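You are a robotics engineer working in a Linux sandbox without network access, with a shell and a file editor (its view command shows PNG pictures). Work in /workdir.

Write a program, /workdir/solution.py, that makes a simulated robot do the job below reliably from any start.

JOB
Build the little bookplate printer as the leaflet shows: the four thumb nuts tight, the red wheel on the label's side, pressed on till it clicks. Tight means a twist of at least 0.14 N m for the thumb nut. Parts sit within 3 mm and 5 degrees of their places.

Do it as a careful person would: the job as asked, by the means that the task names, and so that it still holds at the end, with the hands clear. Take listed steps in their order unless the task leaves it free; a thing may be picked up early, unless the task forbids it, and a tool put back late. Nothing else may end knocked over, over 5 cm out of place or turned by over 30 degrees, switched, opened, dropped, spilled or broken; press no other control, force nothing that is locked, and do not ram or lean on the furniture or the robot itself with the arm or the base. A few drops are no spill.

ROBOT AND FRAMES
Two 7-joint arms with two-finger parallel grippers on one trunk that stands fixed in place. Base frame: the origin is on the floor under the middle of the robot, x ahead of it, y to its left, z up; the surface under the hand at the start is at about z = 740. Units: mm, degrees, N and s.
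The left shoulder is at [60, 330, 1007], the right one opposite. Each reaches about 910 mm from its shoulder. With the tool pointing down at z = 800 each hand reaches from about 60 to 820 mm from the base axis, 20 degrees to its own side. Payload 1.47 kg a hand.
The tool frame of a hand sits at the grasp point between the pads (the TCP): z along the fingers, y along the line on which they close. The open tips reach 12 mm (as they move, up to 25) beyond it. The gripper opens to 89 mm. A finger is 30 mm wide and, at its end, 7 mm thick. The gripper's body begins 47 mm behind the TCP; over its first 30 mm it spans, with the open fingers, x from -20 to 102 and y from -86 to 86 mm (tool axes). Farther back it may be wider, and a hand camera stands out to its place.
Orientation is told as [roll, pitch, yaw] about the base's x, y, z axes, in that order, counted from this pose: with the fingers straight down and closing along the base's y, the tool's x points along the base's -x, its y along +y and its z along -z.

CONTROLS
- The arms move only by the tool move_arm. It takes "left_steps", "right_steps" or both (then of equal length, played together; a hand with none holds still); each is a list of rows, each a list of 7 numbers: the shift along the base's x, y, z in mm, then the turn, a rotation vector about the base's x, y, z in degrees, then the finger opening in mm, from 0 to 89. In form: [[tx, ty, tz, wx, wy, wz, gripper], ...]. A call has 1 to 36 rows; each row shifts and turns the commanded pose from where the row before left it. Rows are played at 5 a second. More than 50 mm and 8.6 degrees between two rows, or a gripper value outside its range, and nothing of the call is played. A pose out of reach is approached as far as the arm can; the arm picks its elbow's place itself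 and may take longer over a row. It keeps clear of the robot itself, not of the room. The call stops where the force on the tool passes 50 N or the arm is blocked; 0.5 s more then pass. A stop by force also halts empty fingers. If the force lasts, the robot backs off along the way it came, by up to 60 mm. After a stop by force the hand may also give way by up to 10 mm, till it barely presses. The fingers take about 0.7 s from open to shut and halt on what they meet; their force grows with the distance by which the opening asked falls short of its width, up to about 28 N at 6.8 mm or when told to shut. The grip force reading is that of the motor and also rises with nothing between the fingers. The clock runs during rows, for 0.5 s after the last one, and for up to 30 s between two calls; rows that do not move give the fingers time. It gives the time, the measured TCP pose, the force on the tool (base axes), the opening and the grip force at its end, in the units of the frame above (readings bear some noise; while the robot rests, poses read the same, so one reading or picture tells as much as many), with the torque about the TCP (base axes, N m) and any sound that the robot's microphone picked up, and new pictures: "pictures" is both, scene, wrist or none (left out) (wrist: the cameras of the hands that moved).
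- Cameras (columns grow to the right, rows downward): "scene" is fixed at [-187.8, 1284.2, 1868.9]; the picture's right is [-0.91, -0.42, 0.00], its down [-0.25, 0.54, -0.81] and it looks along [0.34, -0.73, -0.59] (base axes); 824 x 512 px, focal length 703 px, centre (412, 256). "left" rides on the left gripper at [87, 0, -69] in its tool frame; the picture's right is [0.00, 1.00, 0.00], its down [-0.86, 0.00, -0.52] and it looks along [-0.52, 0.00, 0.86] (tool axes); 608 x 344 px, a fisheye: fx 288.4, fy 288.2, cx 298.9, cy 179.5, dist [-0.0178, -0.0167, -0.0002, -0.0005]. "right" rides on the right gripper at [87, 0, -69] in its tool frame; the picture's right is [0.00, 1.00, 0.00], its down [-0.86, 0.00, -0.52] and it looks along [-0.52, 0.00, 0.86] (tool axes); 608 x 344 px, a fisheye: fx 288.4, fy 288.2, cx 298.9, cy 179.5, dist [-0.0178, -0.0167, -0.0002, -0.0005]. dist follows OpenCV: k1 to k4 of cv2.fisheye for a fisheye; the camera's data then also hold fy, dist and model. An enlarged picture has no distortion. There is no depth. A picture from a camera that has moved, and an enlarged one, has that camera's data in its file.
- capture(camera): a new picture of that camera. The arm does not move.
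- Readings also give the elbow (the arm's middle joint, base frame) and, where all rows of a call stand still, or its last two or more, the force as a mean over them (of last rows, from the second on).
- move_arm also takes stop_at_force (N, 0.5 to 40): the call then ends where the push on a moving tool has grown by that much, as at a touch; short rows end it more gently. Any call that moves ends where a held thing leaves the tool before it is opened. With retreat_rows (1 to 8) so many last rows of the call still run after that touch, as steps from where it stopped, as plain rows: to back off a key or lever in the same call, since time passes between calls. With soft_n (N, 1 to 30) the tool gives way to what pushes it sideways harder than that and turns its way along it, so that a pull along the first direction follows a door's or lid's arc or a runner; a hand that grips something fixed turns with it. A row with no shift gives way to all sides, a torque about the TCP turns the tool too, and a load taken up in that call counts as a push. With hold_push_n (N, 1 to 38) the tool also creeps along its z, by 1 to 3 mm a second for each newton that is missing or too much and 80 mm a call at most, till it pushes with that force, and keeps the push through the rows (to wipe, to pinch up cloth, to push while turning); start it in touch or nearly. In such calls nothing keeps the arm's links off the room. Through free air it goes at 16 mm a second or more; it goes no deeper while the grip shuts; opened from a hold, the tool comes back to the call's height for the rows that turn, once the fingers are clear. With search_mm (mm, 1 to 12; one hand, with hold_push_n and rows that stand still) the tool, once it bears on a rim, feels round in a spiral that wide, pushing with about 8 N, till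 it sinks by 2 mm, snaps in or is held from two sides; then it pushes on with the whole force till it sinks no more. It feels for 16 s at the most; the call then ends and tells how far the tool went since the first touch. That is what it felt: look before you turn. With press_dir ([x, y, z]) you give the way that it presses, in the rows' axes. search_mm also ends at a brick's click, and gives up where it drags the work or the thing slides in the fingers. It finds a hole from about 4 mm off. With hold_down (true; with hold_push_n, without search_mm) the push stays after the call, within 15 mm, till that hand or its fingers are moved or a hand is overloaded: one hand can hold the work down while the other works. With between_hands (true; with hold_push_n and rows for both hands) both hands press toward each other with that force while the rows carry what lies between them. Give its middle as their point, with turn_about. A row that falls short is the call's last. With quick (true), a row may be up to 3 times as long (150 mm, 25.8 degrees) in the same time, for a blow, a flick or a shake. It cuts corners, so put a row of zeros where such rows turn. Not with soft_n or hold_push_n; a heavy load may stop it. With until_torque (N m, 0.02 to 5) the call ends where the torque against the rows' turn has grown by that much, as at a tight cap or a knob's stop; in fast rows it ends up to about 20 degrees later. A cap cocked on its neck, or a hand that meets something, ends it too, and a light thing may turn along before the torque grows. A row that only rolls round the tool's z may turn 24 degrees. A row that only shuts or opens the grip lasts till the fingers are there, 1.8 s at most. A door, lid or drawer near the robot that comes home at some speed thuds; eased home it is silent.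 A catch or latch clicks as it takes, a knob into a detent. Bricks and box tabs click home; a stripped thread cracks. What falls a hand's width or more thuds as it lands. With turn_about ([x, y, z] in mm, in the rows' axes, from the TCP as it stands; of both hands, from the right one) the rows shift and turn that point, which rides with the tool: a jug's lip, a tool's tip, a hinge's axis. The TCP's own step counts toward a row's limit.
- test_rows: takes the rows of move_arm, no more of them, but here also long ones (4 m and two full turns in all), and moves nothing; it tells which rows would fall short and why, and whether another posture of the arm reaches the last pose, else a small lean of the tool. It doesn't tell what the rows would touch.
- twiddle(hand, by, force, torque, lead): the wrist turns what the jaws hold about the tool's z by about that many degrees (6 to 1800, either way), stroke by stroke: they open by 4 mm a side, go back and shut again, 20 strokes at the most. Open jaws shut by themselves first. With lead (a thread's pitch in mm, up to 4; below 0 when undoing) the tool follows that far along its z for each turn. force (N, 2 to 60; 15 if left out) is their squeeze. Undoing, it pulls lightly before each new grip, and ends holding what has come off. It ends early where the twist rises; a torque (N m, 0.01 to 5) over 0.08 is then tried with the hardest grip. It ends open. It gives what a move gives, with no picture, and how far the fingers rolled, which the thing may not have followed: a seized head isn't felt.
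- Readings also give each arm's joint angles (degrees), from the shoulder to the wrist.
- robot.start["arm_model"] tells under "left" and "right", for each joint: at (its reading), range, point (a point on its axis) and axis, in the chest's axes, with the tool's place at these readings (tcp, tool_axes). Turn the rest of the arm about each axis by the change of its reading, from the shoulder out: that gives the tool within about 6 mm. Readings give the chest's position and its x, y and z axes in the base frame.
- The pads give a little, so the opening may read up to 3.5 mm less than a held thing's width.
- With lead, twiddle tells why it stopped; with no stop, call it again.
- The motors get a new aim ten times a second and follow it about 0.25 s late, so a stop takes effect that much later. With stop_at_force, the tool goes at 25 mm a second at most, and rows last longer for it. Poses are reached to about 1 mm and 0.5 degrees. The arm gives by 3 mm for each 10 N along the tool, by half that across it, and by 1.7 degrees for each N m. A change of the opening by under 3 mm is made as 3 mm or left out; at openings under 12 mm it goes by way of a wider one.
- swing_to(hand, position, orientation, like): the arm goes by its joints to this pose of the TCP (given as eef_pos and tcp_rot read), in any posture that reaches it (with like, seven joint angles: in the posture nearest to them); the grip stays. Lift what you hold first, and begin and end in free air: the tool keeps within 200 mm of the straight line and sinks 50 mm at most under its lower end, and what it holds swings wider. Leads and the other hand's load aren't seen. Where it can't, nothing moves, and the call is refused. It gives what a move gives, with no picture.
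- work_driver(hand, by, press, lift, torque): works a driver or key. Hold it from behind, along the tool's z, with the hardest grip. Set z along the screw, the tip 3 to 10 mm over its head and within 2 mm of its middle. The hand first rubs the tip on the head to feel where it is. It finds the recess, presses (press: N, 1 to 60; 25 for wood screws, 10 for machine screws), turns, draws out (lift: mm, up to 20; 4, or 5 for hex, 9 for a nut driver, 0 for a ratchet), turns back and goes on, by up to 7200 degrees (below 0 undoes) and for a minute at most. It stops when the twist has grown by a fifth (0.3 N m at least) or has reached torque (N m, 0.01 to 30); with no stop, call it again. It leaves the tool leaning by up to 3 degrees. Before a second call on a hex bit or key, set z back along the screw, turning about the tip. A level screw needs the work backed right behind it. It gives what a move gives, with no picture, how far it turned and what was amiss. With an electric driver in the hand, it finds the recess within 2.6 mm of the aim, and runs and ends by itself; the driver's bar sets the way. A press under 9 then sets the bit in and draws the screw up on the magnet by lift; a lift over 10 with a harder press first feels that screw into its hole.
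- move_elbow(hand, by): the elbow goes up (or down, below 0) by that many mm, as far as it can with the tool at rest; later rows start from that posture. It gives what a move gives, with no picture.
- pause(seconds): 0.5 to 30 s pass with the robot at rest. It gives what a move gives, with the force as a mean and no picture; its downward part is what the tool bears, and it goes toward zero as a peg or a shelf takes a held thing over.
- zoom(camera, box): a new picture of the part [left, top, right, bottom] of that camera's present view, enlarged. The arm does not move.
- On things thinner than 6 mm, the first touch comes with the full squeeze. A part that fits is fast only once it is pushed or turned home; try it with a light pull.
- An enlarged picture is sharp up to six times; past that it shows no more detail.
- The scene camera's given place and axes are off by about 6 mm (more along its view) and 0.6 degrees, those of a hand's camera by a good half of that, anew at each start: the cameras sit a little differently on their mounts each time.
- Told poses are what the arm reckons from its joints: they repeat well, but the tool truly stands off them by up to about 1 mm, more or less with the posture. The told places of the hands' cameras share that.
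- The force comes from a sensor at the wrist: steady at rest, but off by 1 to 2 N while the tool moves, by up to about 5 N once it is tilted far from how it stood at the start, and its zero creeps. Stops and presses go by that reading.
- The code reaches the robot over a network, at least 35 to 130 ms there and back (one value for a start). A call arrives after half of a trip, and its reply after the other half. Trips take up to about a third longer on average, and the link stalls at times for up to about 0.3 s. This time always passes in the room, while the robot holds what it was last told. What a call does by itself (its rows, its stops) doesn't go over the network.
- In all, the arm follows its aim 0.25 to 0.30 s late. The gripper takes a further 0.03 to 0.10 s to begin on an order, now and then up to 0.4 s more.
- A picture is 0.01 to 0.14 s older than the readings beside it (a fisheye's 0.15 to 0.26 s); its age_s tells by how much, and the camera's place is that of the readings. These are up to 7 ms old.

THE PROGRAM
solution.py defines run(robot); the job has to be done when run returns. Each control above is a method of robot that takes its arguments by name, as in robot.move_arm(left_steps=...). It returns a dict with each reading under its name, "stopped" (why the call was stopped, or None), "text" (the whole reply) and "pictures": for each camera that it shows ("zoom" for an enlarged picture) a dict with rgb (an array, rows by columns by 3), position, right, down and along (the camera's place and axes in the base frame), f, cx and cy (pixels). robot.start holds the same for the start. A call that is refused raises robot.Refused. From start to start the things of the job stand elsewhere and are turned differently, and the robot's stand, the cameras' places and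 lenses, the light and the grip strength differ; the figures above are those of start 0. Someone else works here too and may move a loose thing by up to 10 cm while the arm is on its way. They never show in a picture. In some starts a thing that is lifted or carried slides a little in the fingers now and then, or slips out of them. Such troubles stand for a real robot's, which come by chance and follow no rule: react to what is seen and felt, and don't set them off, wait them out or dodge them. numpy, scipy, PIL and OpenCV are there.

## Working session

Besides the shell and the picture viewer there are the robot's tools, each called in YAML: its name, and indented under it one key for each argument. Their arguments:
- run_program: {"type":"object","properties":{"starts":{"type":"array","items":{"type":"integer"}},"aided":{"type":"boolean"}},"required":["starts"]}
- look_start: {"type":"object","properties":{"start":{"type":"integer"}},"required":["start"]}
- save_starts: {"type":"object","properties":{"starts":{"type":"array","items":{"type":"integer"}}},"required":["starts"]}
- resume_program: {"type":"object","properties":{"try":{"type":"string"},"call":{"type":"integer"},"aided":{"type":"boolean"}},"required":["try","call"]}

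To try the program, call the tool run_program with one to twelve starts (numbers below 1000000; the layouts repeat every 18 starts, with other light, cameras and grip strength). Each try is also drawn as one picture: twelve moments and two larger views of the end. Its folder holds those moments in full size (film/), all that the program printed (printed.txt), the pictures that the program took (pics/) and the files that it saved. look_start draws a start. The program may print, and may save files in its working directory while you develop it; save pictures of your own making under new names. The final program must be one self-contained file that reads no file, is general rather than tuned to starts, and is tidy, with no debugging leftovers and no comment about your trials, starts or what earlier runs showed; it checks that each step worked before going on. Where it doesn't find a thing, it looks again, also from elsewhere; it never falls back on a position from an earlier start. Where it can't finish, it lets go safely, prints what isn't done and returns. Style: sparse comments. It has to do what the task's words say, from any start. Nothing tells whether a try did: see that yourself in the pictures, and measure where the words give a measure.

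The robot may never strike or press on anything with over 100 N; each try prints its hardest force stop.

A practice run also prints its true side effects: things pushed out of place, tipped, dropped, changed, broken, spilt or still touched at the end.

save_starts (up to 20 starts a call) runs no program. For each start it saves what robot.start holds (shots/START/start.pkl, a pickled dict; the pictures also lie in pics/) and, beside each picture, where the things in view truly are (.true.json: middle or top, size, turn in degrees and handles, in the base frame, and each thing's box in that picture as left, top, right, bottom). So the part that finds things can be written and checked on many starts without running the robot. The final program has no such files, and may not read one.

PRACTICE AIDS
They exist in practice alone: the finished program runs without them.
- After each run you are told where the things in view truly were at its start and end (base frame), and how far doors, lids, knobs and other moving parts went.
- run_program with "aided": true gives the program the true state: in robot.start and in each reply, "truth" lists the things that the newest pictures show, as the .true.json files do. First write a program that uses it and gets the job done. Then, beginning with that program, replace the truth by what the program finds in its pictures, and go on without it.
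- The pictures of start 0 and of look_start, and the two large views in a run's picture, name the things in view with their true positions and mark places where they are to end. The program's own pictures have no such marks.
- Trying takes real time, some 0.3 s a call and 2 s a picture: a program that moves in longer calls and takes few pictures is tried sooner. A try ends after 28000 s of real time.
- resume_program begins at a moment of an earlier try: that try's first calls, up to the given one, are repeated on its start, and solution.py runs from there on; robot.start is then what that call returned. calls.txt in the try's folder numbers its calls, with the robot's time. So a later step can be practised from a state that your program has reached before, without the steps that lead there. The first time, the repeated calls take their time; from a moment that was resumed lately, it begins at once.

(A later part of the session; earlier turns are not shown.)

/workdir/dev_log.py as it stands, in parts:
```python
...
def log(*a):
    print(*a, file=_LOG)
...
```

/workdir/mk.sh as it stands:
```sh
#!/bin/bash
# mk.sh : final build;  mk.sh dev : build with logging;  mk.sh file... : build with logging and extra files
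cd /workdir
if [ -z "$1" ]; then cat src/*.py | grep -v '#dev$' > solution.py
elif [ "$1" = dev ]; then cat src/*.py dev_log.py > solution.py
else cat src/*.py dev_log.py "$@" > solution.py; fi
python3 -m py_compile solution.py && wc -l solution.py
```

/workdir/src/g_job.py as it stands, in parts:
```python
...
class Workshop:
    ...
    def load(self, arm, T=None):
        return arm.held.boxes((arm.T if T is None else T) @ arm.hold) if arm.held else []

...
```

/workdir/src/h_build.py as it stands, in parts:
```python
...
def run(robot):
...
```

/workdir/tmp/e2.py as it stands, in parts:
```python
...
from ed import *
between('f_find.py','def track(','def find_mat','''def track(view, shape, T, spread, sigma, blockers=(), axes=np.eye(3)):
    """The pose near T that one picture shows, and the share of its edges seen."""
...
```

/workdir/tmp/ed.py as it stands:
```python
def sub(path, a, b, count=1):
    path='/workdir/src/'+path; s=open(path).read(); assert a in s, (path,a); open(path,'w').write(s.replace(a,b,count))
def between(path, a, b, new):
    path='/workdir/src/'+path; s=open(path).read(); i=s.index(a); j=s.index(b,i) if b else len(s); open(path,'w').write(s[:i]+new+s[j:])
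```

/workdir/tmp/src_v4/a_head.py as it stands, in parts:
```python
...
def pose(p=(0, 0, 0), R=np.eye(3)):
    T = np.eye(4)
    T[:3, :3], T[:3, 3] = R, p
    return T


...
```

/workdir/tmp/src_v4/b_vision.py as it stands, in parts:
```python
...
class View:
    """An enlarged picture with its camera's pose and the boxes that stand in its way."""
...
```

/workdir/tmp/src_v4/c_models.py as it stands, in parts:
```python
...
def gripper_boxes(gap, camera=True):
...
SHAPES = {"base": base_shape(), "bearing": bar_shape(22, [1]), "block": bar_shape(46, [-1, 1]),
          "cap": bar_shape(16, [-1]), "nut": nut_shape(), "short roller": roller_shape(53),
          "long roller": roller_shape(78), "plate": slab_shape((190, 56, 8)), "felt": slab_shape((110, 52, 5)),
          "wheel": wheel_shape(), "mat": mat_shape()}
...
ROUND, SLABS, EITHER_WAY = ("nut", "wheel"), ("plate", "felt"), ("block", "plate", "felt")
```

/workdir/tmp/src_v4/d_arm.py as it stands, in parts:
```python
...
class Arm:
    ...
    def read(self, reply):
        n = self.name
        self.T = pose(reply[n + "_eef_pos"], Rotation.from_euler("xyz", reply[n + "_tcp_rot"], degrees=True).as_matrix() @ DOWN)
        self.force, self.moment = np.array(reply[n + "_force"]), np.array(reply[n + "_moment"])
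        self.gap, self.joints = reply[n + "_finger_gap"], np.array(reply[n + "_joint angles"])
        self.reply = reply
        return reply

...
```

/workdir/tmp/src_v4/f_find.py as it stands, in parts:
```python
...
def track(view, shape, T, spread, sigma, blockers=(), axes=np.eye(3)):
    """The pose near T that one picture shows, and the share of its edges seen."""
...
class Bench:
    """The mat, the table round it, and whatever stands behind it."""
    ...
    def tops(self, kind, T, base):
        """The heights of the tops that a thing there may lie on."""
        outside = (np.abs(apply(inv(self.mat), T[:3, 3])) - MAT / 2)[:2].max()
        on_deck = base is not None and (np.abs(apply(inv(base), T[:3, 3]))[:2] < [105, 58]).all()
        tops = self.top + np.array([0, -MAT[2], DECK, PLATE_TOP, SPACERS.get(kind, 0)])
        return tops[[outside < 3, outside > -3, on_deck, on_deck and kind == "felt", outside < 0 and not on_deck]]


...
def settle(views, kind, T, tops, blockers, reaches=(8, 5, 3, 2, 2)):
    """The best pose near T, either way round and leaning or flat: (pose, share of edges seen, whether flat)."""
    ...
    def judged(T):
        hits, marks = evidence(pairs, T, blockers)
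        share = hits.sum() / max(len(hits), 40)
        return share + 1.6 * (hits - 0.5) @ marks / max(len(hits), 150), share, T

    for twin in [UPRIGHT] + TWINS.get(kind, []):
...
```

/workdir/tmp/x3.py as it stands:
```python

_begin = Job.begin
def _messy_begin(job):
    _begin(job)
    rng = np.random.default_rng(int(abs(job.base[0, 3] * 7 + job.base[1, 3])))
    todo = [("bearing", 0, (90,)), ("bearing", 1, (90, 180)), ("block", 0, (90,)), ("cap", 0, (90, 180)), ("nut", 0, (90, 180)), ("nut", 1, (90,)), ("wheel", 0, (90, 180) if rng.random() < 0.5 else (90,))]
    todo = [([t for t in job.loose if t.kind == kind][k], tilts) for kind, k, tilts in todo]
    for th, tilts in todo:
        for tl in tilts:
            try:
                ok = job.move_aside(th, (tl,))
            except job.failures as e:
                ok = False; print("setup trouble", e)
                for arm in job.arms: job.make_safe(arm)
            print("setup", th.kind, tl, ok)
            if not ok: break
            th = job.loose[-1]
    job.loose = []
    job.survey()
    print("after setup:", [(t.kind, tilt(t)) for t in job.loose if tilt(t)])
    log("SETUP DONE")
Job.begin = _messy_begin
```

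```bash
cd /workdir && grep -n "aside\|TROUBLE\|SETUP\|^look\|=====\|in hand\|^plan\|twiddled\|nut touch\|nut search" runs/034_start5018/log.txt | cut -c1-200 | head -120
```

```text
107:aside bearing [396.31 388.59 760.  ] [ 0. -0.  1.] -> [440.09 360.08 789.23] [0.81 0.   0.59] [1. 0. 0.] 19.3 10.1 left 16.0 pitch 30 24
114:look bearing [395.64 392.09 760.  ] [-0.67  3.5   0.  ] [-0.  0.  0.] 0.96 True
122:in hand bearing [-0.32  0.02 -0.28] [-0.2   0.59  0.11] 0.94
127:aside bearing [535.54 357.99 760.  ] [0. 0. 1.] -> [500.01 420.16 789.23] [-0.81  0.    0.59] [-1.  0.  0.] 19.2 10.1 left 16.0 pitch 30 24
132:look bearing [534.73 360.88 760.  ] [-0.81  2.89  0.  ] [-0. -0. -0.] 1.00 True
140:in hand bearing [-1.24 -0.1  -0.62] [-0.13 -0.12  0.01] 0.90
145:aside bearing [500.01 420.16 790.85] [-1.  0.  0.] -> [500.01 420.16 782.37] [-0.59  0.   -0.81] [ 0.  0. -1.] 18.7 11.3 left 16.0 pitch 10 44
150:look bearing [498.55 414.13 788.18] [-1.46 -6.02 -2.66] [-2.83 -2.98 97.71] 0.39 False
154:aside block [598.33 296.51 772.  ] [-0. -0.  1.] -> [600.14 320.28 790.85] [-1.  0.  0.] [-1.  0.  0.] 26.6 14.3 left 16.0 pitch 40 50
159:look block [598.26 298.03 772.  ] [-0.08  1.52  0.  ] [ 0.   -0.    0.28] 0.91 True
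169:aside cap [574.56 453.49 757.  ] [-0. -0.  1.] -> [580.09 360.26 789.63] [0.88 0.   0.47] [1. 0. 0.] 21.6 11.4 left 16.0 pitch 20 42
174:look cap [574.27 454.74 757.  ] [-0.29  1.25  0.  ] [-0.    0.   -0.43] 0.90 True
182:in hand cap [ 0.46  0.01 -1.18] [-0.12  1.52 -0.03] 0.97
187:aside cap [580.09 360.26 790.85] [1. 0. 0.] -> [580.09 360.26 775.57] [ 0.47  0.   -0.88] [ 0.  0. -1.] 19.5 10.2 left 16.0 pitch 30 32
192:look cap [581.36 363.73 789.45] [ 1.27  3.47 -1.39] [-0.74  0.42  0.55] 0.46 False
196:aside nut [440.98 165.47 757.5 ] [-0.  0.  1.] -> [460.24 240.1  762.41] [-0.85  0.49  0.21] [-0.87  0.5   0.  ] 34.4 20.1 right 25.5 pitch 60 18
203:look nut [441.29 167.17 757.5 ] [0.31 1.7  0.  ] [-0. -0. -0.] 0.94 True
211:in hand nut [-0.53 -0.    0.07] [-0.02 -0.27 -0.04] 0.82
216:aside nut [460.24 240.1  761.75] [-1. -0.  0.] -> [460.24 240.1  757.86] [-0.21  0.   -0.98] [ 0.  0. -1.] 39.9 19.9 left 25.5 pitch 20 58
223:look nut [464.51 241.5  761.8 ] [4.27 1.4  0.05] [-0.    0.   -0.12] 0.78 True
231:in hand nut [-1.69 -0.06  1.21] [-0.    0.78 -0.01] 0.66
236:aside nut [635.29 222.42 757.5 ] [ 0. -0.  1.] -> [ 540.91 -279.79  764.62] [-0.98  0.    0.21] [-1.  0.  0.] 35.4 19.5 right 25.5 pitch 50 28
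245:look nut [635.22 225.06 757.5 ] [-0.07  2.64  0.  ] [0. 0. 0.] 1.00 True
253:in hand nut [1.32 0.03 0.02] [0.01 0.01 0.01] 0.81
258:aside wheel [ 616.85 -382.06  770.5 ] [-0.  0.  1.] -> [ 620.98 -339.69  777.96] [-0. -1.  0.] [-0. -1.  0.] 29.7 17.5 right 58 pitch 40 50
263:look wheel [ 616.99 -382.68  770.5 ] [ 0.14 -0.62  0.  ] [-0. -0. -0.] 0.98 True
271:in hand wheel [ 0.13  0.02 -0.52] [ 0.44 -0.61 -0.37] 0.93
276:aside wheel [ 620.98 -339.69  777.96] [-1.  0.  0.] -> [ 620.98 -339.69  758.14] [ 0.  0. -1.] [ 0.  0. -1.] 32.5 19.1 right 58 pitch 40 50
281:look wheel [ 625.18 -341.46  778.  ] [ 4.2  -1.77  0.04] [ 0.    0.   -0.11] 0.92 True
289:in hand wheel [ 0.24 -0.01  0.32] [ 0.11 -0.37  0.13] 1.00
370:SETUP DONE
376:===== bearing
377:plan bearing None
378:aside bearing [454.11 381.16 760.  ] [-0. -0.  1.] -> [440.01 420.08 760.  ] [0. 0. 1.] [0. 0. 1.] 9.4 2.0 left 16.0 pitch 0 0
383:look bearing [453.29 382.27 760.  ] [-0.82  1.11  0.  ] [ 0.  -0.  -0.1] 0.96 True
391:in hand bearing [-0.18  0.02 -0.37] [-0.26  0.42 -0.02] 0.90
396:plan bearing ('5.2', array([440.01, 420.08, 760.  ]), 'left', array([-0. ,  0. , 27.7]), array([ 0.,  0., -1.]), (30, 30), 90)
401:look bearing [441.79 420.56 760.  ] [1.78 0.48 0.  ] [ 0.    0.   -0.28] 0.97 True
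411:in hand bearing [-0.74  0.04 -0.51] [-0.42  0.16  0.17] 0.97
426:===== bearing
427:plan bearing None
428:aside bearing [499.46 383.97 757.  ] [-0.  1.  0.] -> [460.06 380.1  762.19] [0.   0.44 0.9 ] [0. 0. 1.] 32.8 18.9 left 84.0 pitch 40 24
433:look bearing [500.61 384.67 757.  ] [1.15 0.7  0.  ] [ 0.    0.   -0.07] 0.98 True
441:in hand bearing [-0.77  0.1   0.72] [0.08 3.16 0.15] 1.00
446:plan bearing ('5.1', array([460.06, 380.1 , 760.  ]), 'left', array([-0. ,  0. , 27.7]), array([ 0.,  0., -1.]), (30, 30), 90)
451:look bearing [461.41 373.03 760.  ] [ 1.35 -7.08  0.  ] [0.   0.   0.32] 0.95 True
461:in hand bearing [-0.58 -0.09 -0.49] [0.45 0.04 0.1 ] 0.96
473:===== short roller
474:plan short roller ('2.6', array([ 599.72, -200.32,  767.  ]), 'right', array([ 0. ,  0. , 15.7]), array([ 0.,  0., -1.]), (46, 46), 180)
481:look short roller [ 598.91 -200.04  765.  ] [-0.81  0.28 -2.  ] [ 0.    0.   -0.32] 0.83 True
491:in hand short roller [ 1.45  0.01 -2.28] [-0.    0.69 -0.22] 0.80
503:===== block
504:plan block ('2.6', array([530.4 , 265.54, 772.  ]), 'left', array([ 0. ,  0. , 35.2]), array([ 0.,  0., -1.]), (30, 30), 90)
511:look block [530.77 267.07 772.  ] [0.37 1.53 0.  ] [-0.    0.    0.04] 0.96 True
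521:in hand block [-0.19 -0.01 -0.29] [-0.17  0.24  0.  ] 0.96
533:===== block
534:plan block ('2.7', array([599.43, 309.08, 772.  ]), 'left', array([ 0. ,  0. , 35.2]), array([ 0.,  0., -1.]), (30, 30), 90)
539:look block [599.78 310.55 772.  ] [0.35 1.46 0.  ] [ 0.    0.   -0.06] 0.96 True
549:in hand block [-0.29 -0.12 -0.53] [ 0.34  0.29 -0.13] 0.94
561:===== plate
562:plan plate ('7.9', array([ 444.8 , -220.89,  761.  ]), 'left', array([59.  ,  0.  , 18.93]), array([ 0.,  0., -1.]), (70, 70), 90)
567:look plate [ 445.1  -220.68  761.  ] [0.29 0.22 0.  ] [0.   0.   0.02] 1.00 True
577:in hand plate [-0.57 -0.09 -1.38] [ 0.12  0.52 -0.  ] 0.96
583:in hand plate [-0.3  -0.01  0.36] [ 0.07 -0.11 -0.06] 1.00
621:===== felt
622:plan felt ('7.9', array([438.23,  38.3 , 759.5 ]), 'left', array([59.  ,  0.  , 17.27]), array([ 0.,  0., -1.]), (66, 66), 90)
629:look felt [438.16  38.69 759.5 ] [-0.08  0.4   0.  ] [-0.   0.  -0.1] 0.88 True
639:in hand felt [-1.41  0.25 -0.49] [-0.1   0.25 -0.41] 0.88
645:in hand felt [ 0.31  0.04 -0.04] [ 0.05  0.2  -0.  ] 0.82
660:===== long roller
661:plan long roller ('5.2', array([ 600.44, -126.07,  765.  ]), 'right', array([ 0. ,  0. , 15.7]), array([ 0.,  0., -1.]), (40, 46), 180)
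666:look long roller [ 598.94 -125.24  765.  ] [-1.5   0.84  0.  ] [-0.   -0.   -0.35] 0.69 True
676:in hand long roller [ 1.25  0.05 -2.62] [-0.    0.27  0.02] 0.83
688:===== cap
689:plan cap ('5.2', array([488.36, 148.58, 757.  ]), 'left', array([ 0. ,  0. , 22.2]), array([ 0.,  0., -1.]), (30, 30), 90)
696:look cap [487.86 149.76 757.  ] [-0.5   1.18  0.  ] [ 0.   -0.    0.06] 0.94 True
706:in hand cap [-0.2  -0.01 -1.12] [-0.12  0.94  0.07] 0.94
718:===== cap
719:plan cap ('5.2', array([571.26, 390.  , 757.  ]), 'left', array([ 0. ,  0. , 22.2]), array([ 0.,  0., -1.]), (30, 30), 90)
724:look cap [570.86 391.07 757.  ] [-0.4   1.07  0.  ] [-0.    0.   -0.04] 0.95 True
734:in hand cap [ 0.31 -0.03 -1.38] [0.09 0.44 0.05] 0.82
746:===== nut
747:plan nut ('2.8', array([460.31, 236.88, 757.5 ]), 'left', array([ 0.  ,  0.  , 20.11]), array([ 0.,  0., -1.]), (39.5, 39.5), 165)
752:look nut [460.17 239.33 752.48] [-0.14  2.45 -5.02] [0.   0.   0.01] 0.68 True
753:plan nut ('7.0', array([460.17, 239.33, 752.48]), 'left', array([ 0.  ,  0.  , 22.11]), array([ 0.,  0., -1.]), (39.5, 39.5), 165)
758:look nut [460.   239.4  752.33] [-0.17  0.07 -0.15] [-0. -0.  0.] 0.70 True
768:in hand nut [-0.42  0.04 -1.05] [0.03 0.44 0.  ] 0.64
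771:nut touch [ 0.83 -0.21  9.39]
773:twiddled 6.1 7.7
774:TROUBLE a nut did not come tight
910:plan nut None
911:TROUBLE no nut could be taken up
1036:plan nut None
1037:TROUBLE no nut could be taken up
1080:plan nut None
1081:TROUBLE no nut could be taken up
1124:plan nut None
1125:TROUBLE no nut could be taken up
1168:plan nut None
1169:TROUBLE no nut could be taken up
1212:plan nut None
1213:TROUBLE no nut could be taken up
1258:plan nut None
1259:TROUBLE no nut could be taken up
```

```bash
cd /workdir && sed -n 746,790p runs/034_start5018/log.txt | cut -c1-330; sed -n 296,370p runs/034_start5018/log.txt | grep -B3 "find nut" | cut -c1-170
```

```text
===== nut
plan nut ('2.8', array([460.31, 236.88, 757.5 ]), 'left', array([ 0.  ,  0.  , 20.11]), array([ 0.,  0., -1.]), (39.5, 39.5), 165)
travel left [460.31 236.88 847.6 ] cost 0 top 916
    786.7 l [460.6 236.7 847.3] yaw 180.0 [0.1 0.1] F [ 0.3 -0.2  0.2] M [0.04 0.02 0.01] gap 39.6 q [  8   0   6 139   0  41  13] 
  view 104 left [460.6 236.7 847.3] 39.6
   settle nut 0.68/0.75f 0.72/0.71f
look nut [460.17 239.33 752.48] [-0.14  2.45 -5.02] [0.   0.   0.01] 0.68 True
plan nut ('7.0', array([460.17, 239.33, 752.48]), 'left', array([ 0.  ,  0.  , 22.11]), array([ 0.,  0., -1.]), (39.5, 39.5), 165)
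travel left [460.17 239.33 844.58] cost 0 top 847
    789.5 l [460.1 239.2 844.9] yaw 179.9 [0.1 0.1] F [-0.1 -0.3  0.1] M [ 0.06 -0.03  0.01] gap 39.6 q [  8   0   5 139   0  41  13] 
  view 105 left [460.1 239.2 844.9] 39.6
   settle nut 0.70/0.76f 0.69/0.69f
look nut [460.   239.4  752.33] [-0.17  0.07 -0.15] [-0. -0.  0.] 0.70 True
    791.4 l [459.9 239.6 798.5] yaw 179.9 [-0.3 -0.1] F [-0.2 -0.5  0.1] M [ 0.09 -0.05  0.02] gap 39.6 q [  8   6   5 141  -2  33  14] 
    793.1 l [460.  239.5 774.5] yaw 179.9 [0.1 0.1] F [-0.2  0.   0. ] M [ 0.   -0.04  0.01] gap 39.6 q [  8  10   5 142  -2  28  14] 
    794.9 l [459.9 239.4 774.5] yaw 179.9 [0.1 0.1] F [-0.2  0.2 -0.2] M [-0.01 -0.05  0.01] gap 24.1 q [  8  10   5 142  -2  28  14] 
    796.7 l [459.6 239.7 802.5] yaw 179.9 [0.1 0.1] F [-0.3 -0.5 -0.5] M [ 0.08 -0.06  0.  ] gap 24.1 q [  7   6   5 141  -1  33  13] 
travel left [627.93  68.72 899.67] cost 3 top 902
    800.2 l [628.   68.  899.8] yaw 165.5 [ 0.1 -0. ] F [-0.2 -0.1 -0.3] M [ 0.02 -0.05  0.  ] gap 24.1 q [17 34 10 81 -6 65 14] 
  view 106 left [628.   68.  899.8] 24.1
base [585.62  39.86 748.79] [ -0.01   0.03 -90.08] 0.88
  view 107 left [628.   68.  899.8] 24.1
in hand nut [-0.42  0.04 -1.05] [0.03 0.44 0.  ] 0.64
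    802.2 l [629.3  70.3 893.3] yaw 164.8 [-0.2 -0.5] F [ 0.2 -0.6 -0.3] M [0.1  0.01 0.  ] gap 24.1 q [17 35 10 81 -6 65 13] 
    803.8 l [630.   69.5 886. ] yaw 164.8 [-0.2 -0.6] F [-0.1 -0.4  0.5] M [ 0.05 -0.04  0.01] gap 24.1 q [17 36 10 81 -7 64 13] stopped in row 5 (left hand): the force on the tool changed by as much as was asked; the commanded pose now lies on the row's line, as far along as the tool got
nut touch [ 0.83 -0.21  9.39]
    823.9 l [629.   69.5 882.7] yaw 154.8 [ 0.5 -0.3] F [0.  0.1 0.5] M [ 0.1  -0.08  0.03] gap 7.8 q [17 35 11 82 -6 63  3] fingers rolled: 190.0 | strokes: 2 | stopped: the grip shut on nothing
twiddled 6.1 7.7
TROUBLE a nut did not come tight
    825.5 l [628.8  69.2 882.7] yaw 154.8 [ 0.5 -0.3] F [0.1 0.  0.6] M [ 0.06 -0.03  0.  ] gap 8.1 q [17 35 11 82 -6 63  3] 
    827.0 l [629.1  69.7 913.4] yaw 154.8 [ 0.5 -0.3] F [-0.2 -0.3 -0.2] M [ 0.05 -0.05  0.  ] gap 8.1 q [17 34 11 80 -6 68  3] 
    827.9 l [629.1  69.8 913.2] yaw 154.8 [ 0.5 -0.3] F [-0.3 -0.2 -0.1] M [ 0.04 -0.06  0.  ] gap 8.1 q [17 34 11 80 -6 68  3] 
travel left [ 480.08  -10.48 1001.1 ] cost 0 top 1001
    832.0 l [ 479.7  -10.3 1001.2] yaw 89.8 [ 0.  12.1] F [ 0.  -0.3  0. ] M [ 0.06 -0.01  0.  ] gap 88.8 q [ 10   8  26 105   7  61 -57] 
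  view 108 left [ 479.7  -10.3 1001.2] 88.8
travel left [ 579.92  109.52 1001.1 ] cost 0 top 1001
    834.6 l [ 579.8  109.9 1001. ] yaw 90.1 [-0.1 12. ] F [-0.2 -0.2  0.2] M [ 0.05 -0.04  0.  ] gap 88.8 q [  1  15  20  96   7  66 -72] 
  view 109 left [ 579.8  109.9 1001. ] 88.8
travel left [ 479.77  229.52 1001.1 ] cost 0 top 1001
    837.4 l [ 479.6  228.9 1001.5] yaw 90.1 [-0.1 12. ] F [-0.3 -0.1  0. ] M [ 0.03 -0.06  0.  ] gap 88.8 q [ -7 -10  14 123  16  66 -90] 
  view 110 left [ 479.6  228.9 1001.5] 88.8
travel left [ 579.62  349.52 1001.1 ] cost 0 top 1002
    840.1 l [ 579.8  350.1 1000.7] yaw 90.1 [-0.1 12. ] F [ 0.2 -0.2  0. ] M [ 0.04  0.01 -0.01] gap 88.8 q [ -13   10    6  100   12   72 -100] 
  view 111 left [ 579.8  350.1 1000.7] 88.8
travel left [ 479.46  469.52 1001.1 ] cost 0 top 1001
   settle nut 0.86/0.77f 0.81/0.71f
   settle nut 0.73/0.65 0.47/0.52
   settle nut 0.85/0.77f 0.82/0.72f
find nut False [460.31 236.88 757.5 ] [ 0. -0.  1.] merit 1.74 filled 0.72 share 0.77 True 2122
   settle nut 0.72/0.64 0.51/0.54
   settle nut 0.60/0.61 0.80/0.69
   settle nut 0.84/0.73f 0.30/0.50f
find nut False [374.37 271.56 748.5 ] [-0. -0.  1.] merit 1.52 filled 0.75 share 0.73 True 1595
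   settle nut 0.76/0.67 0.54/0.58
   settle nut 0.78/0.70 0.56/0.59
find nut False [380.63 193.28 752.95] [-0.75  0.    0.66] merit 1.65 filled 0.75 share 0.70 False 1155
   settle nut 0.99/0.79f 0.57/0.64f
   settle nut 0.96/0.77f 0.78/0.55f
find nut False [ 542.21 -279.33  761.8 ] [-1. -0.  0.] merit 1.56 filled 0.68 share 0.79 True 854
```

```bash
cd /workdir && python3 - <<'EOF'
import cv2,numpy as np
ims=[cv2.imread(f'runs/034_start5018/v/{n:03d}.png') for n in (104,107)]
import re
# an upright nut in the same run for comparison
ims=[cv2.resize(i,(int(i.shape[1]*500/i.shape[0]),500)) for i in ims]
cv2.imwrite('tmp/a.png',np.hstack(ims))
EOF
```

```text
(no output)
```

View /workdir/tmp/a.png

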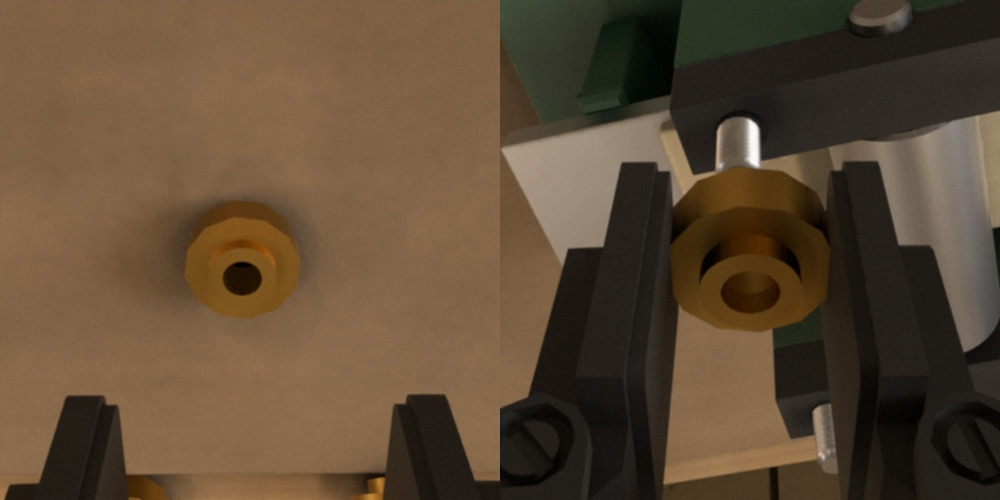

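```bash
cd /workdir && cat > tmp/p1.py <<'EOF'
import sys; sys.path.insert(0,'tmp')
from ed import *
between('e_plan.py','''    tilts = (0,) if kind in SLABS and not closing[2] else tilts
''','''

def carrying_grasps''','''    side, over = Y if closing[2] else np.cross(closing, Z), 0 if kind in EITHER_WAY else 180
    ups = [up for up, tilt in ((Z, 0), (side, 90), (-side, 90), (-Z, over)) if tilt in tilts and abs(up @ closing) < 0.01]
    return [up for up in ups if kind in ROUND or not up[0]]
''')
EOF
python3 tmp/p1.py; ./mk.sh dev; (OMP_NUM_THREADS=1 timeout 570 python3 tmp/mc.py 0 20 bearing:1,2 bearing:3 > tmp/o1.txt 2>&1 & OMP_NUM_THREADS=1 timeout 570 python3 tmp/mc.py 0 20 cap:1,2 cap:3 block:1,2 > tmp/o2.txt 2>&1; wait); cat tmp/o1.txt tmp/o2.txt | cut -c1-220; ls tmp/*.py | tr '\n' ' '
```

```text
1893 solution.py
bearing:1,2 ok 20/20 asides [(1, 12), (2, 7), (4, 1)] time mean 9 max 18
  FAIL 0 2s bearing:3 seed 14 027_start64 bearing1 rest 3 at [654. 208. 760.] rel [-80.  72.] up [ 0.  0. -1.] yaw 101
bearing:3 ok 19/20 asides [(2, 13), (3, 6)] time mean 10 max 17
cap:1,2 ok 20/20 asides [(1, 15), (2, 5)] time mean 6 max 20
cap:3 ok 20/20 asides [(2, 17), (3, 3)] time mean 7 max 19
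block:1,2 ok 20/20 asides [(1, 16), (2, 4)] time mean 4 max 8
tmp/aided.py tmp/c3.py tmp/c4.py tmp/cache_find.py tmp/cal1.py tmp/cal2.py tmp/callno.py tmp/cmp.py tmp/col.py tmp/e.py tmp/e1.py tmp/e2.py tmp/ed.py tmp/env.py tmp/exp1.py tmp/exp2.py tmp/exp3.py tmp/exp4.py tmp/exp5.py tmp/exp6.py tmp/exp7.py tmp/exp8.py tmp/geo.py tmp/grid.py tmp/lay.py tmp/lay2.py tmp/mc.py tmp/mem.py tmp/mock.py tmp/mont.py tmp/p1.py tmp/post.py tmp/post2.py tmp/shares.py tmp/slips.py tmp/t1.py tmp/t10.py tmp/t2.py tmp/t3.py tmp/t4.py tmp/t5.py tmp/t6.py tmp/t7.py tmp/t8.py tmp/t9.py tmp/t_find.py tmp/t_mat.py tmp/t_ortho.py tmp/t_tint.py tmp/x1.py tmp/x2.py tmp/x3.py 
```

```bash
cd /workdir && cat > tmp/relook.py <<'EOF'
"""Replays the close looks of earlier runs. usage: relook.py kinds run..."""
import sys,glob,re,pickle,os,cv2,numpy as np
G={}; exec(''.join(open(f).read() for f in sorted(glob.glob('/workdir/src/*.py'))),G); last=[]
G['log']=lambda *a: last.append(' '.join(map(str,a))); globals().update({k:v for k,v in G.items() if not k.startswith('__')})
np.set_printoptions(precision=1,suppress=True)
kinds=sys.argv[1].split(','); n=bad=0
for d in sorted(sum((glob.glob(f'runs/{r}*') for r in sys.argv[2:]),[])):
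    st=glob.glob(d+'/state_bearing1.pkl')
    if not st: continue
    S=pickle.load(open(st[0],'rb')); bench=Bench.__new__(Bench); bench.__dict__.update(S['bench'])
    L=open(d+'/log.txt').read().split('\n')
    for i,l in enumerate(L):
        m=re.match(r'look (\w+) \[(.*?)\] \[(.*?)\] \[(.*?)\] (\S+) (\w+)',l)
        if not m or m[1] not in kinds or m[6]!='True': continue
        k=int([x for x in L[i-3:i] if x.startswith('  view')][-1].split()[1]); v=pickle.load(open(f'{d}/v/{k:03d}.pkl','rb'))
        view=View(dict(rgb=cv2.imread(f'{d}/v/{k:03d}.png')[:,:,::-1],f=v['f'],cx=v['cx'],cy=v['cy']),v['T']@v['camera'],[(v['T']@B,h) for B,h in gripper_boxes(v['gap'],False)])
        p=np.array(m[2].split(),float); old=p-np.array(m[3].split(),float)
        if abs(p[2]-761.8)<1 or abs(p[2]-752.8)<0.1: continue
        T0=pose(old); sh=SHAPES[m[1]]
        T=track(view,sh,T0,(4,4,0.5,1,1,4),(8,8,2,4,4,8))[0]
        T,share,flat=settle([view],m[1],T,bench.tops(m[1],T0,S['base']),[],(16,12,8,5,3,2)); n+=1
        a,b=[float(x.split('/')[0]) for x in last[-1].split()[-2:]]
        if T[2,2]<0.9 or a-b<0.05 or not flat: print(d[5:],k,p,T[:3,3],T[2,:3],last[-1])
print(n)
EOF
cat > tmp/p1.py <<'EOF'
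import sys; sys.path.insert(0,'tmp')
from ed import *
sub('f_find.py','''        return share + 1.6 * (hits - 0.5) @ marks / max(len(hits), 150), share, T
''','''        sunk = min(tops) - 2 - (SHAPES[kind].rows[:, :3] @ T[2, :3]).min() - T[2, 3] if kind in ROUND else 0
        return share + 1.6 * (hits - 0.5) @ marks / max(len(hits), 150) - 0.05 * max(sunk, 0), share, T
''')
EOF
python3 tmp/p1.py; (OMP_NUM_THREADS=1 timeout 550 python3 tmp/relook.py nut 033 034 > tmp/o1.txt 2>&1 & OMP_NUM_THREADS=1 timeout 550 python3 tmp/relook.py nut 031 032 > tmp/o2.txt 2>&1; wait); cat tmp/o1.txt tmp/o2.txt
```

```text
034_start5018 104 [460.2 239.3 752.5] [460.6 239.3 753.5] [-0. -0. -1.]    settle nut 0.54/0.76f 0.72/0.71f
034_start5018 105 [460.  239.4 752.3] [460.5 239.4 753.5] [-0. -0. -1.]    settle nut 0.53/0.76f 0.69/0.69f
65
89
```

```bash
cd /workdir && sed -i 's/("nut", 0, (90, 180)), ("nut", 1, (90,))/("nut", 0, (90, 180)), ("nut", 1, (90, 180)), ("nut", 2, (90, 180))/' tmp/x3.py && ./mk.sh tmp/x3.py
```

```text
1916 solution.py
```

run_program:
  starts: [5018,5019,57,61,44]

```text
start 5018: the program ran to its end; ended at 2054 s after 698 calls; force stops 0; side effects: none; picture: runs/035_start5018/film.png
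truly, at the start (base frame, mm): printer base middle [585.0, 40.0, 805.0], turned -90.0 degrees; lower bearing middle [535.0, 360.0, 760.0], turned 94.0 degrees; lower bearing middle [396.0, 391.0, 760.0], turned -86.0 degrees; side block middle [530.0, 268.0, 772.0], turned -44.0 degrees; side block middle [598.0, 299.0, 772.0], turned -80.0 degrees; bearing cap middle [574.0, 456.0, 757.0], turned -85.0 degrees; bearing cap middle [488.0, 151.0, 757.0], turned -86.0 degrees; short roller middle [600.0, -200.0, 767.0], turned -90.0 degrees; long roller middle [587.0, -125.0, 767.0], turned -90.0 degrees; bed plate middle [445.0, -220.0, 761.0], turned -90.0 degrees; felt pad middle [438.0, 40.0, 759.0], turned -90.0 degrees; thumb nut middle [635.0, 225.0, 755.0], turned -61.0 degrees; thumb nut middle [441.0, 167.0, 755.0], turned -76.0 degrees; thumb nut middle [374.0, 274.0, 746.0], turned -177.0 degrees; thumb nut middle [382.0, 196.0, 751.0], turned -65.0 degrees; hand wheel middle [617.0, -382.0, 763.0], turned 163.0 degrees
truly, at the end (base frame, mm): printer base middle [586.0, 40.0, 805.0], turned -90.0 degrees; lower bearing middle [543.0, 40.0, 774.0], turned -89.0 degrees; lower bearing middle [629.0, 40.0, 774.0], turned -90.0 degrees; side block middle [630.0, 40.0, 808.0], turned -90.0 degrees; side block middle [543.0, 40.0, 808.0], turned -90.0 degrees; bearing cap middle [543.0, 40.0, 839.0], turned 89.0 degrees; bearing cap middle [630.0, 40.0, 839.0], turned -90.0 degrees; short roller middle [587.0, 41.0, 784.0], turned -90.0 degrees; long roller middle [576.0, 40.0, 830.0], turned -90.0 degrees; bed plate middle [586.0, 40.0, 805.0], turned -90.0 degrees; felt pad middle [586.0, 39.0, 811.0], turned -90.0 degrees; thumb nut middle [543.0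, 70.0, 854.0], turned -40.0 degrees; thumb nut middle [629.0, 10.0, 854.0], turned -132.0 degrees; thumb nut middle [543.0, 10.0, 854.0], turned 34.0 degrees; thumb nut middle [629.0, 70.0, 854.0], turned 155.0 degrees; hand wheel middle [511.0, 40.0, 830.0], turned -90.0 degrees
setup bearing 90 True
setup trouble the bearing slipped out of the fingers
setup bearing 90 False
setup block 90 True
setup cap 90 True
setup trouble the cap is not where it was
setup cap 180 False
setup nut 90 True
setup nut 180 True
setup nut 90 True
setup nut 180 True
setup nut 90 True
setup nut 180 True
setup wheel 90 True
setup nut 180 True
after setup: [('block', 90), ('bearing', 90), ('cap', 90), ('nut', 180), ('nut', 180), ('nut', 90)]
Trouble: the plate slipped out of the fingers
Trouble: the cap slipped out of the fingers
Trouble: the cap slipped out of the fingers
The printer is built.

start 5019: the program ran to its end; ended at 1874 s after 622 calls; force stops 0; side effects: none; picture: runs/035_start5019/film.png
truly, at the start (base frame, mm): printer base middle [685.0, -60.0, 805.0], turned -90.0 degrees; lower bearing middle [735.0, 125.0, 760.0], turned -90.0 degrees; lower bearing middle [621.0, 178.0, 760.0], turned -63.0 degrees; side block middle [712.0, 234.0, 772.0], turned -137.0 degrees; side block middle [670.0, 125.0, 772.0], turned -90.0 degrees; bearing cap middle [529.0, 258.0, 757.0], turned 86.0 degrees; bearing cap middle [628.0, 345.0, 757.0], turned -104.0 degrees; short roller middle [700.0, -300.0, 767.0], turned -90.0 degrees; long roller middle [687.0, -225.0, 767.0], turned -90.0 degrees; bed plate middle [545.0, -320.0, 761.0], turned -90.0 degrees; felt pad middle [538.0, -60.0, 759.0], turned -90.0 degrees; thumb nut middle [695.0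, 344.0, 755.0], turned -19.0 degrees; thumb nut middle [525.0, 352.0, 755.0], turned -111.0 degrees; thumb nut middle [622.0, 104.0, 755.0], turned -3.0 degrees; thumb nut middle [577.0, 336.0, 755.0], turned 53.0 degrees; hand wheel middle [663.0, -399.0, 763.0], turned -44.0 degrees
truly, at the end (base frame, mm): printer base middle [645.0, -72.0, 805.0], turned -90.0 degrees; lower bearing middle [602.0, -72.0, 774.0], turned 90.0 degrees; lower bearing middle [688.0, -71.0, 774.0], turned -90.0 degrees; side block middle [602.0, -71.0, 808.0], turned -90.0 degrees; side block middle [689.0, -72.0, 808.0], turned -90.0 degrees; bearing cap middle [602.0, -71.0, 839.0], turned 90.0 degrees; bearing cap middle [689.0, -72.0, 839.0], turned -90.0 degrees; short roller middle [646.0, -72.0, 784.0], turned -90.0 degrees; long roller middle [635.0, -71.0, 830.0], turned -90.0 degrees; bed plate middle [645.0, -72.0, 805.0], turned 90.0 degrees; felt pad middle [645.0, -71.0, 811.0], turned -89.0 degrees; thumb nut middle [602.0, -102.0, 854.0], turned -42.0 degrees; thumb nut middle [602.0, -42.0, 854.0], turned -8.0 degrees; thumb nut middle [688.0, -42.0, 854.0], turned -16.0 degrees; thumb nut middle [688.0, -102.0, 854.0], turned 23.0 degrees; hand wheel middle [570.0, -70.0, 830.0], turned 90.0 degrees
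setup bearing 90 True
setup bearing 90 True
setup bearing 180 True
setup block 90 True
setup cap 90 True
setup cap 180 True
setup trouble the fingers missed the nut
setup nut 90 False
setup nut 90 True
setup nut 180 True
setup nut 90 True
setup nut 180 True
setup wheel 90 True
setup nut 180 True
after setup: [('block', 90), ('bearing', 180), ('bearing', 90), ('cap', 90), ('nut', 90), ('nut', 90)]
The printer is built.

start 57: the program ran to its end; ended at 1994 s after 696 calls; force stops 0; side effects: none; picture: runs/035_start57/film.png
truly, at the start (base frame, mm): printer base middle [485.0, -10.0, 805.0], turned -90.0 degrees; lower bearing middle [335.0, 155.0, 760.0], turned -176.0 degrees; lower bearing middle [410.0, 418.0, 760.0], turned 160.0 degrees; side block middle [511.0, 371.0, 772.0], turned 16.0 degrees; side block middle [296.0, 247.0, 772.0], turned 94.0 degrees; bearing cap middle [413.0, 272.0, 757.0], turned -49.0 degrees; bearing cap middle [546.0, 255.0, 757.0], turned 80.0 degrees; short roller middle [500.0, -250.0, 767.0], turned -90.0 degrees; long roller middle [487.0, -175.0, 767.0], turned -90.0 degrees; bed plate middle [345.0, -270.0, 761.0], turned -90.0 degrees; felt pad middle [338.0, -10.0, 759.0], turned -90.0 degrees; thumb nut middle [406.0, 340.0, 755.0], turned -13.0 degrees; thumb nut middle [481.0, 221.0, 755.0], turned 127.0 degrees; thumb nut middle [303.0, 399.0, 755.0], turned 27.0 degrees; thumb nut middle [356.0, 113.0, 755.0], turned 38.0 degrees; hand wheel middle [505.0, -375.0, 763.0], turned -112.0 degrees
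truly, at the end (base frame, mm): printer base middle [485.0, -10.0, 805.0], turned -90.0 degrees; lower bearing middle [528.0, -9.0, 774.0], turned 89.0 degrees; lower bearing middle [443.0, -9.0, 774.0], turned -90.0 degrees; side block middle [442.0, -9.0, 808.0], turned -90.0 degrees; side block middle [529.0, -10.0, 808.0], turned 90.0 degrees; bearing cap middle [442.0, -9.0, 839.0], turned -90.0 degrees; bearing cap middle [529.0, -9.0, 839.0], turned 90.0 degrees; short roller middle [486.0, -9.0, 784.0], turned -90.0 degrees; long roller middle [476.0, -9.0, 830.0], turned -90.0 degrees; bed plate middle [486.0, -10.0, 805.0], turned -90.0 degrees; felt pad middle [485.0, -11.0, 811.0], turned -90.0 degrees; thumb nut middle [442.0, -40.0, 854.0], turned -99.0 degrees; thumb nut middle [528.0, 20.0, 854.0], turned 96.0 degrees; thumb nut middle [442.0, 20.0, 854.0], turned -125.0 degrees; thumb nut middle [528.0, -40.0, 854.0], turned -53.0 degrees; hand wheel middle [410.0, -9.0, 830.0], turned -90.0 degrees
setup bearing 90 True
setup bearing 90 True
setup bearing 180 True
setup block 90 True
setup cap 90 True
setup cap 180 True
setup nut 90 True
setup nut 180 True
setup nut 90 True
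setup nut 180 True
setup nut 90 True
setup nut 180 True
setup wheel 90 True
after setup: [('wheel', 90), ('block', 90), ('bearing', 180), ('bearing', 90), ('cap', 180), ('nut', 180), ('nut', 180), ('nut', 90)]
Trouble: the nut is not where it was
Trouble: the nut is not where it was
The printer is built.

start 61: the program ran to its end; ended at 1942 s after 655 calls; force stops 0; side effects: none; picture: runs/035_start61/film.png
truly, at the start (base frame, mm): printer base middle [585.0, -60.0, 805.0], turned -90.0 degrees; lower bearing middle [635.0, 125.0, 760.0], turned -90.0 degrees; lower bearing middle [480.0, 100.0, 760.0], turned 45.0 degrees; side block middle [622.0, 284.0, 772.0], turned 55.0 degrees; side block middle [596.0, 109.0, 772.0], turned -77.0 degrees; bearing cap middle [545.0, 194.0, 757.0], turned 84.0 degrees; bearing cap middle [376.0, 252.0, 748.0], turned 87.0 degrees; short roller middle [600.0, -300.0, 767.0], turned -90.0 degrees; long roller middle [587.0, -225.0, 767.0], turned -90.0 degrees; bed plate middle [445.0, -320.0, 761.0], turned -90.0 degrees; felt pad middle [438.0, -60.0, 759.0], turned -90.0 degrees; thumb nut middle [540.0, 295.0, 755.0], turned -83.0 degrees; thumb nut middle [477.0, 206.0, 755.0], turned -42.0 degrees; thumb nut middle [489.0, 330.0, 755.0], turned -63.0 degrees; thumb nut middle [401.0, 112.0, 755.0], turned -22.0 degrees; hand wheel middle [526.0, -432.0, 763.0], turned -156.0 degrees
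truly, at the end (base frame, mm): printer base middle [585.0, -60.0, 805.0], turned -90.0 degrees; lower bearing middle [629.0, -60.0, 774.0], turned 89.0 degrees; lower bearing middle [542.0, -60.0, 774.0], turned 90.0 degrees; side block middle [629.0, -60.0, 808.0], turned -90.0 degrees; side block middle [543.0, -59.0, 808.0], turned 90.0 degrees; bearing cap middle [542.0, -59.0, 839.0], turned 90.0 degrees; bearing cap middle [629.0, -60.0, 839.0], turned -90.0 degrees; short roller middle [587.0, -59.0, 784.0], turned -90.0 degrees; long roller middle [575.0, -60.0, 830.0], turned -90.0 degrees; bed plate middle [585.0, -59.0, 805.0], turned 90.0 degrees; felt pad middle [584.0, -59.0, 811.0], turned -90.0 degrees; thumb nut middle [542.0, -30.0, 854.0], turned 68.0 degrees; thumb nut middle [628.0, -90.0, 854.0], turned -118.0 degrees; thumb nut middle [542.0, -90.0, 854.0], turned -96.0 degrees; thumb nut middle [628.0, -30.0, 854.0], turned -51.0 degrees; hand wheel middle [510.0, -60.0, 830.0], turned -90.0 degrees
setup bearing 90 True
setup bearing 90 True
setup bearing 180 True
setup block 90 True
setup cap 90 True
setup cap 180 True
setup nut 90 True
setup cap 180 True
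setup trouble the nut slipped out of the fingers
setup nut 90 False
setup nut 90 True
setup nut 180 True
setup wheel 90 True
setup trouble the fingers met something
setup nut 180 False
after setup: [('block', 90), ('bearing', 90), ('bearing', 90), ('cap', 180), ('cap', 90), ('nut', 180)]
Trouble: the plate does not go in
Trouble: no cap could be taken up
The printer is built.

start 44: the program ran to its end; ended at 2014 s after 672 calls; force stops 0; side effects: none; picture: runs/035_start44/film.png
truly, at the start (base frame, mm): printer base middle [502.0, 28.0, 805.0], turned -83.0 degrees; lower bearing middle [580.0, 204.0, 760.0], turned 120.0 degrees; lower bearing middle [387.0, 466.0, 760.0], turned 36.0 degrees; side block middle [495.0, 421.0, 772.0], turned -72.0 degrees; side block middle [518.0, 207.0, 772.0], turned -94.0 degrees; bearing cap middle [468.0, 309.0, 757.0], turned -26.0 degrees; bearing cap middle [537.0, 316.0, 757.0], turned -84.0 degrees; short roller middle [546.0, -196.0, 767.0], turned -90.0 degrees; long roller middle [534.0, -121.0, 767.0], turned -90.0 degrees; bed plate middle [391.0, -215.0, 761.0], turned -90.0 degrees; felt pad middle [385.0, 45.0, 759.0], turned -90.0 degrees; thumb nut middle [325.0, 308.0, 752.0], turned -86.0 degrees; thumb nut middle [456.0, 226.0, 755.0], turned -19.0 degrees; thumb nut middle [331.0, 367.0, 751.0], turned -56.0 degrees; thumb nut middle [365.0, 170.0, 755.0], turned -94.0 degrees; hand wheel middle [477.0, -360.0, 763.0], turned 47.0 degrees
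truly, at the end (base frame, mm): printer base middle [503.0, 29.0, 805.0], turned -83.0 degrees; lower bearing middle [460.0, 23.0, 774.0], turned -83.0 degrees; lower bearing middle [545.0, 34.0, 774.0], turned -83.0 degrees; side block middle [460.0, 24.0, 808.0], turned -84.0 degrees; side block middle [546.0, 35.0, 808.0], turned -83.0 degrees; bearing cap middle [460.0, 24.0, 839.0], turned -84.0 degrees; bearing cap middle [546.0, 35.0, 839.0], turned -83.0 degrees; short roller middle [503.0, 29.0, 784.0], turned -83.0 degrees; long roller middle [493.0, 28.0, 830.0], turned -83.0 degrees; bed plate middle [503.0, 28.0, 805.0], turned -83.0 degrees; felt pad middle [503.0, 30.0, 811.0], turned -83.0 degrees; thumb nut middle [549.0, 4.0, 854.0], turned 180.0 degrees; thumb nut middle [542.0, 64.0, 854.0], turned -30.0 degrees; thumb nut middle [464.0, -6.0, 854.0], turned -45.0 degrees; thumb nut middle [456.0, 53.0, 854.0], turned 74.0 degrees; hand wheel middle [428.0, 20.0, 830.0], turned 97.0 degrees
setup bearing 90 True
setup bearing 90 True
setup bearing 180 True
setup block 90 False
setup cap 90 True
setup cap 180 True
setup trouble the nut is not where it was
setup nut 90 False
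setup nut 90 True
setup nut 180 True
setup nut 90 True
setup nut 180 False
setup wheel 90 True
setup wheel 180 True
after setup: [('wheel', 180), ('bearing', 90), ('bearing', 90), ('cap', 180), ('nut', 180), ('nut', 90), ('nut', 90)]
Trouble: the block slipped out of the fingers
Trouble: the cap slipped out of the fingers
Trouble: the nut lies oddly in the fingers
The printer is built.
```

```bash
cd /workdir && grep -B22 "TROUBLE the plate does" runs/035_start61/log.txt | grep -v "travel\|view" | cut -c1-215;  grep -B8 -A70 "TROUBLE no cap" runs/035_start61/log.txt | grep "aside\|^look\|^plan\|cap\|TROU" | grep -v settle | cut -c1-200; grep -B12 "TROUBLE the nut lies" runs/035_start44/log.txt | grep "aside\|^look\|^plan\|in hand\|TROU\|view" | cut -c1-200;  grep -B12 "TROUBLE the nut is not" runs/035_start57/log.txt | grep "aside\|^look\|^plan\|in hand\|TROU\|view\|settle" | cut -c1-200
```

```text
    682.1 r [586.4  -1.9 895.3] yaw 269.7 [-0.2 -0.2] F [ 0.2 -0.8 -1.5] M [0.26 0.02 0.01] gap 55.9 q [ -6  47  56  81 -39  73 -36] 
base [584.95 -60.31 749.07] [ -0.02  -0.01 -90.1 ] 0.87
in hand plate [2.52 0.13 2.06] [0.03 2.01 0.06] 0.92
    684.0 r [584.9  -3.2 890.5] yaw -89.9 [ 0.1 -1.9] F [ 0.  -0.4 -1.6] M [ 0.21 -0.01  0.01] gap 55.9 q [ -5  47  55  81 -40  74 -36] 
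    686.6 r [584.6  -3.4 852. ] yaw -89.9 [ 0.1 -1.9] F [ 0.1 -0.8 -1.5] M [0.23 0.03 0.02] gap 55.9 q [ -4  49  53  84 -42  69 -35] stopped in row 10 (right hand): the force on the tool changed by as much as was as
    689.4 r [585.3  -3.4 895.1] yaw -89.9 [ 0.2 -1.9] F [ 0.  -0.4 -2.3] M [0.21 0.01 0.01] gap 55.9 q [ -4  46  54  81 -39  74 -37] 
base [585.21 -60.47 749.06] [ -0.    -0.   -90.12] 0.87
in hand plate [-0.16 -0.01 -0.01] [ 0.08 -0.18 -0.01] 0.93
    691.4 r [584.1  -3.1 889.8] yaw 269.6 [-0.3 -1.9] F [-0.5 -0.6 -1.6] M [ 0.25 -0.08  0.01] gap 55.9 q [ -4  46  54  81 -39  74 -36] 
    694.0 r [585.   -3.  851.7] yaw -89.9 [ 0.3 -2. ] F [ 0.6 -0.4 -1.6] M [0.17 0.04 0.03] gap 55.9 q [ -4  48  52  84 -41  69 -35] stopped in row 10 (right hand): the force on the tool changed by as much as was as
    696.8 r [585.1  -3.  895.1] yaw -89.9 [ 0.4 -1.9] F [ 0.2 -0.4 -2.1] M [0.21 0.03 0.  ] gap 55.9 q [ -4  45  53  81 -38  73 -37] 
base [585.01 -60.06 749.16] [ -0.    -0.   -90.01] 0.80
in hand plate [0.02 0.01 0.03] [-0.02  0.04 -0.  ] 0.95
    698.8 r [584.3  -3.3 890.3] yaw -89.9 [-0.1 -1.9] F [ 0.2 -0.2 -2.1] M [0.17 0.03 0.01] gap 55.9 q [ -3  46  53  81 -38  73 -37] 
    701.4 r [584.6  -3.3 851.9] yaw -89.9 [-0.1 -1.9] F [ 0.1 -0.4 -1.8] M [0.21 0.   0.02] gap 55.9 q [ -3  48  51  84 -40  69 -36] stopped in row 10 (right hand): the force on the tool changed by as much as was as
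    704.1 r [584.8  -3.6 895.3] yaw -89.9 [-0.1 -1.9] F [ 0.1 -0.3 -1.9] M [0.19 0.01 0.  ] gap 55.9 q [ -3  45  52  81 -37  73 -38] 
TROUBLE the plate does not go in
===== cap
plan cap None
TROUBLE no cap could be taken up
confirm cap [375.94 253.08 748.  ] [-0.36  0.39  0.  ] 0.91 True
confirm cap [573.75 -53.92 804.29] [-0.93  2.31 -1.32] 0.00 False
find cap False [541.38 199.31 757.  ] [-0.  0. -1.] merit 1.80 filled 0.70 share 0.98 True 2500
confirm cap [627.37 -59.93 837.87] [-1.02 -0.08 -1.13] 0.43 False
confirm cap [544.08 -59.05 831.38] [ 1.69  0.69 -7.62] 0.00 True
plan cap None
aside cap [375.94 253.08 748.  ] [ 0.  1. -0.] -> [581.24 319.48 759.61] [0.   0.47 0.88] [0. 0. 1.] 33.2 16.1 right 84.0 pitch 30 32
look cap [376.27 252.6  748.  ] [ 0.33 -0.48  0.  ] [ 0.    0.   -0.02] 0.95 True
  view 143 right [ 411.5 -101.4  832.6] 39.4
look nut [409.7 -55.  753.5] [-0.79 -4.82  0.  ] [0. 0. 0.] 0.86 True
  view 144 right [482.9 228.4 805.1] 24.2
in hand nut [-0.48 -0.02  0.42] [ 0.02 -1.   -0.02] 0.36
TROUBLE the nut lies oddly in the fingers
plan nut None
aside nut [479.76 270.23 761.76] [-1. -0.  0.] -> [479.76 270.23 760.58] [-0.59  0.    0.81] [0. 0. 1.] 31.1 17.8 left 25.5 pitch 0 54
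  view 131 left [486.5 269.4 856.1] 39.2
   settle nut 0.25/0.28f 0.02/0.19f
look nut [466.75 273.19 761.8 ] [-13.     2.96   0.04] [ 0.57  0.06 11.16] 0.25 True
TROUBLE the nut is not where it was
plan nut None
aside nut [479.8  190.23 761.75] [-1. -0.  0.] -> [479.8  190.23 760.58] [-0.59  0.    0.81] [0. 0. 1.] 25.9 13.6 left 25.5 pitch 20 34
  view 148 left [513.9 188.9 847. ] 39.2
   settle nut 0.21/0.41 0.22/0.45
look nut [460.17 188.54 758.26] [-19.63  -1.69  -3.49] [-0.08 10.16 -0.86] 0.21 False
TROUBLE the nut is not where it was
```

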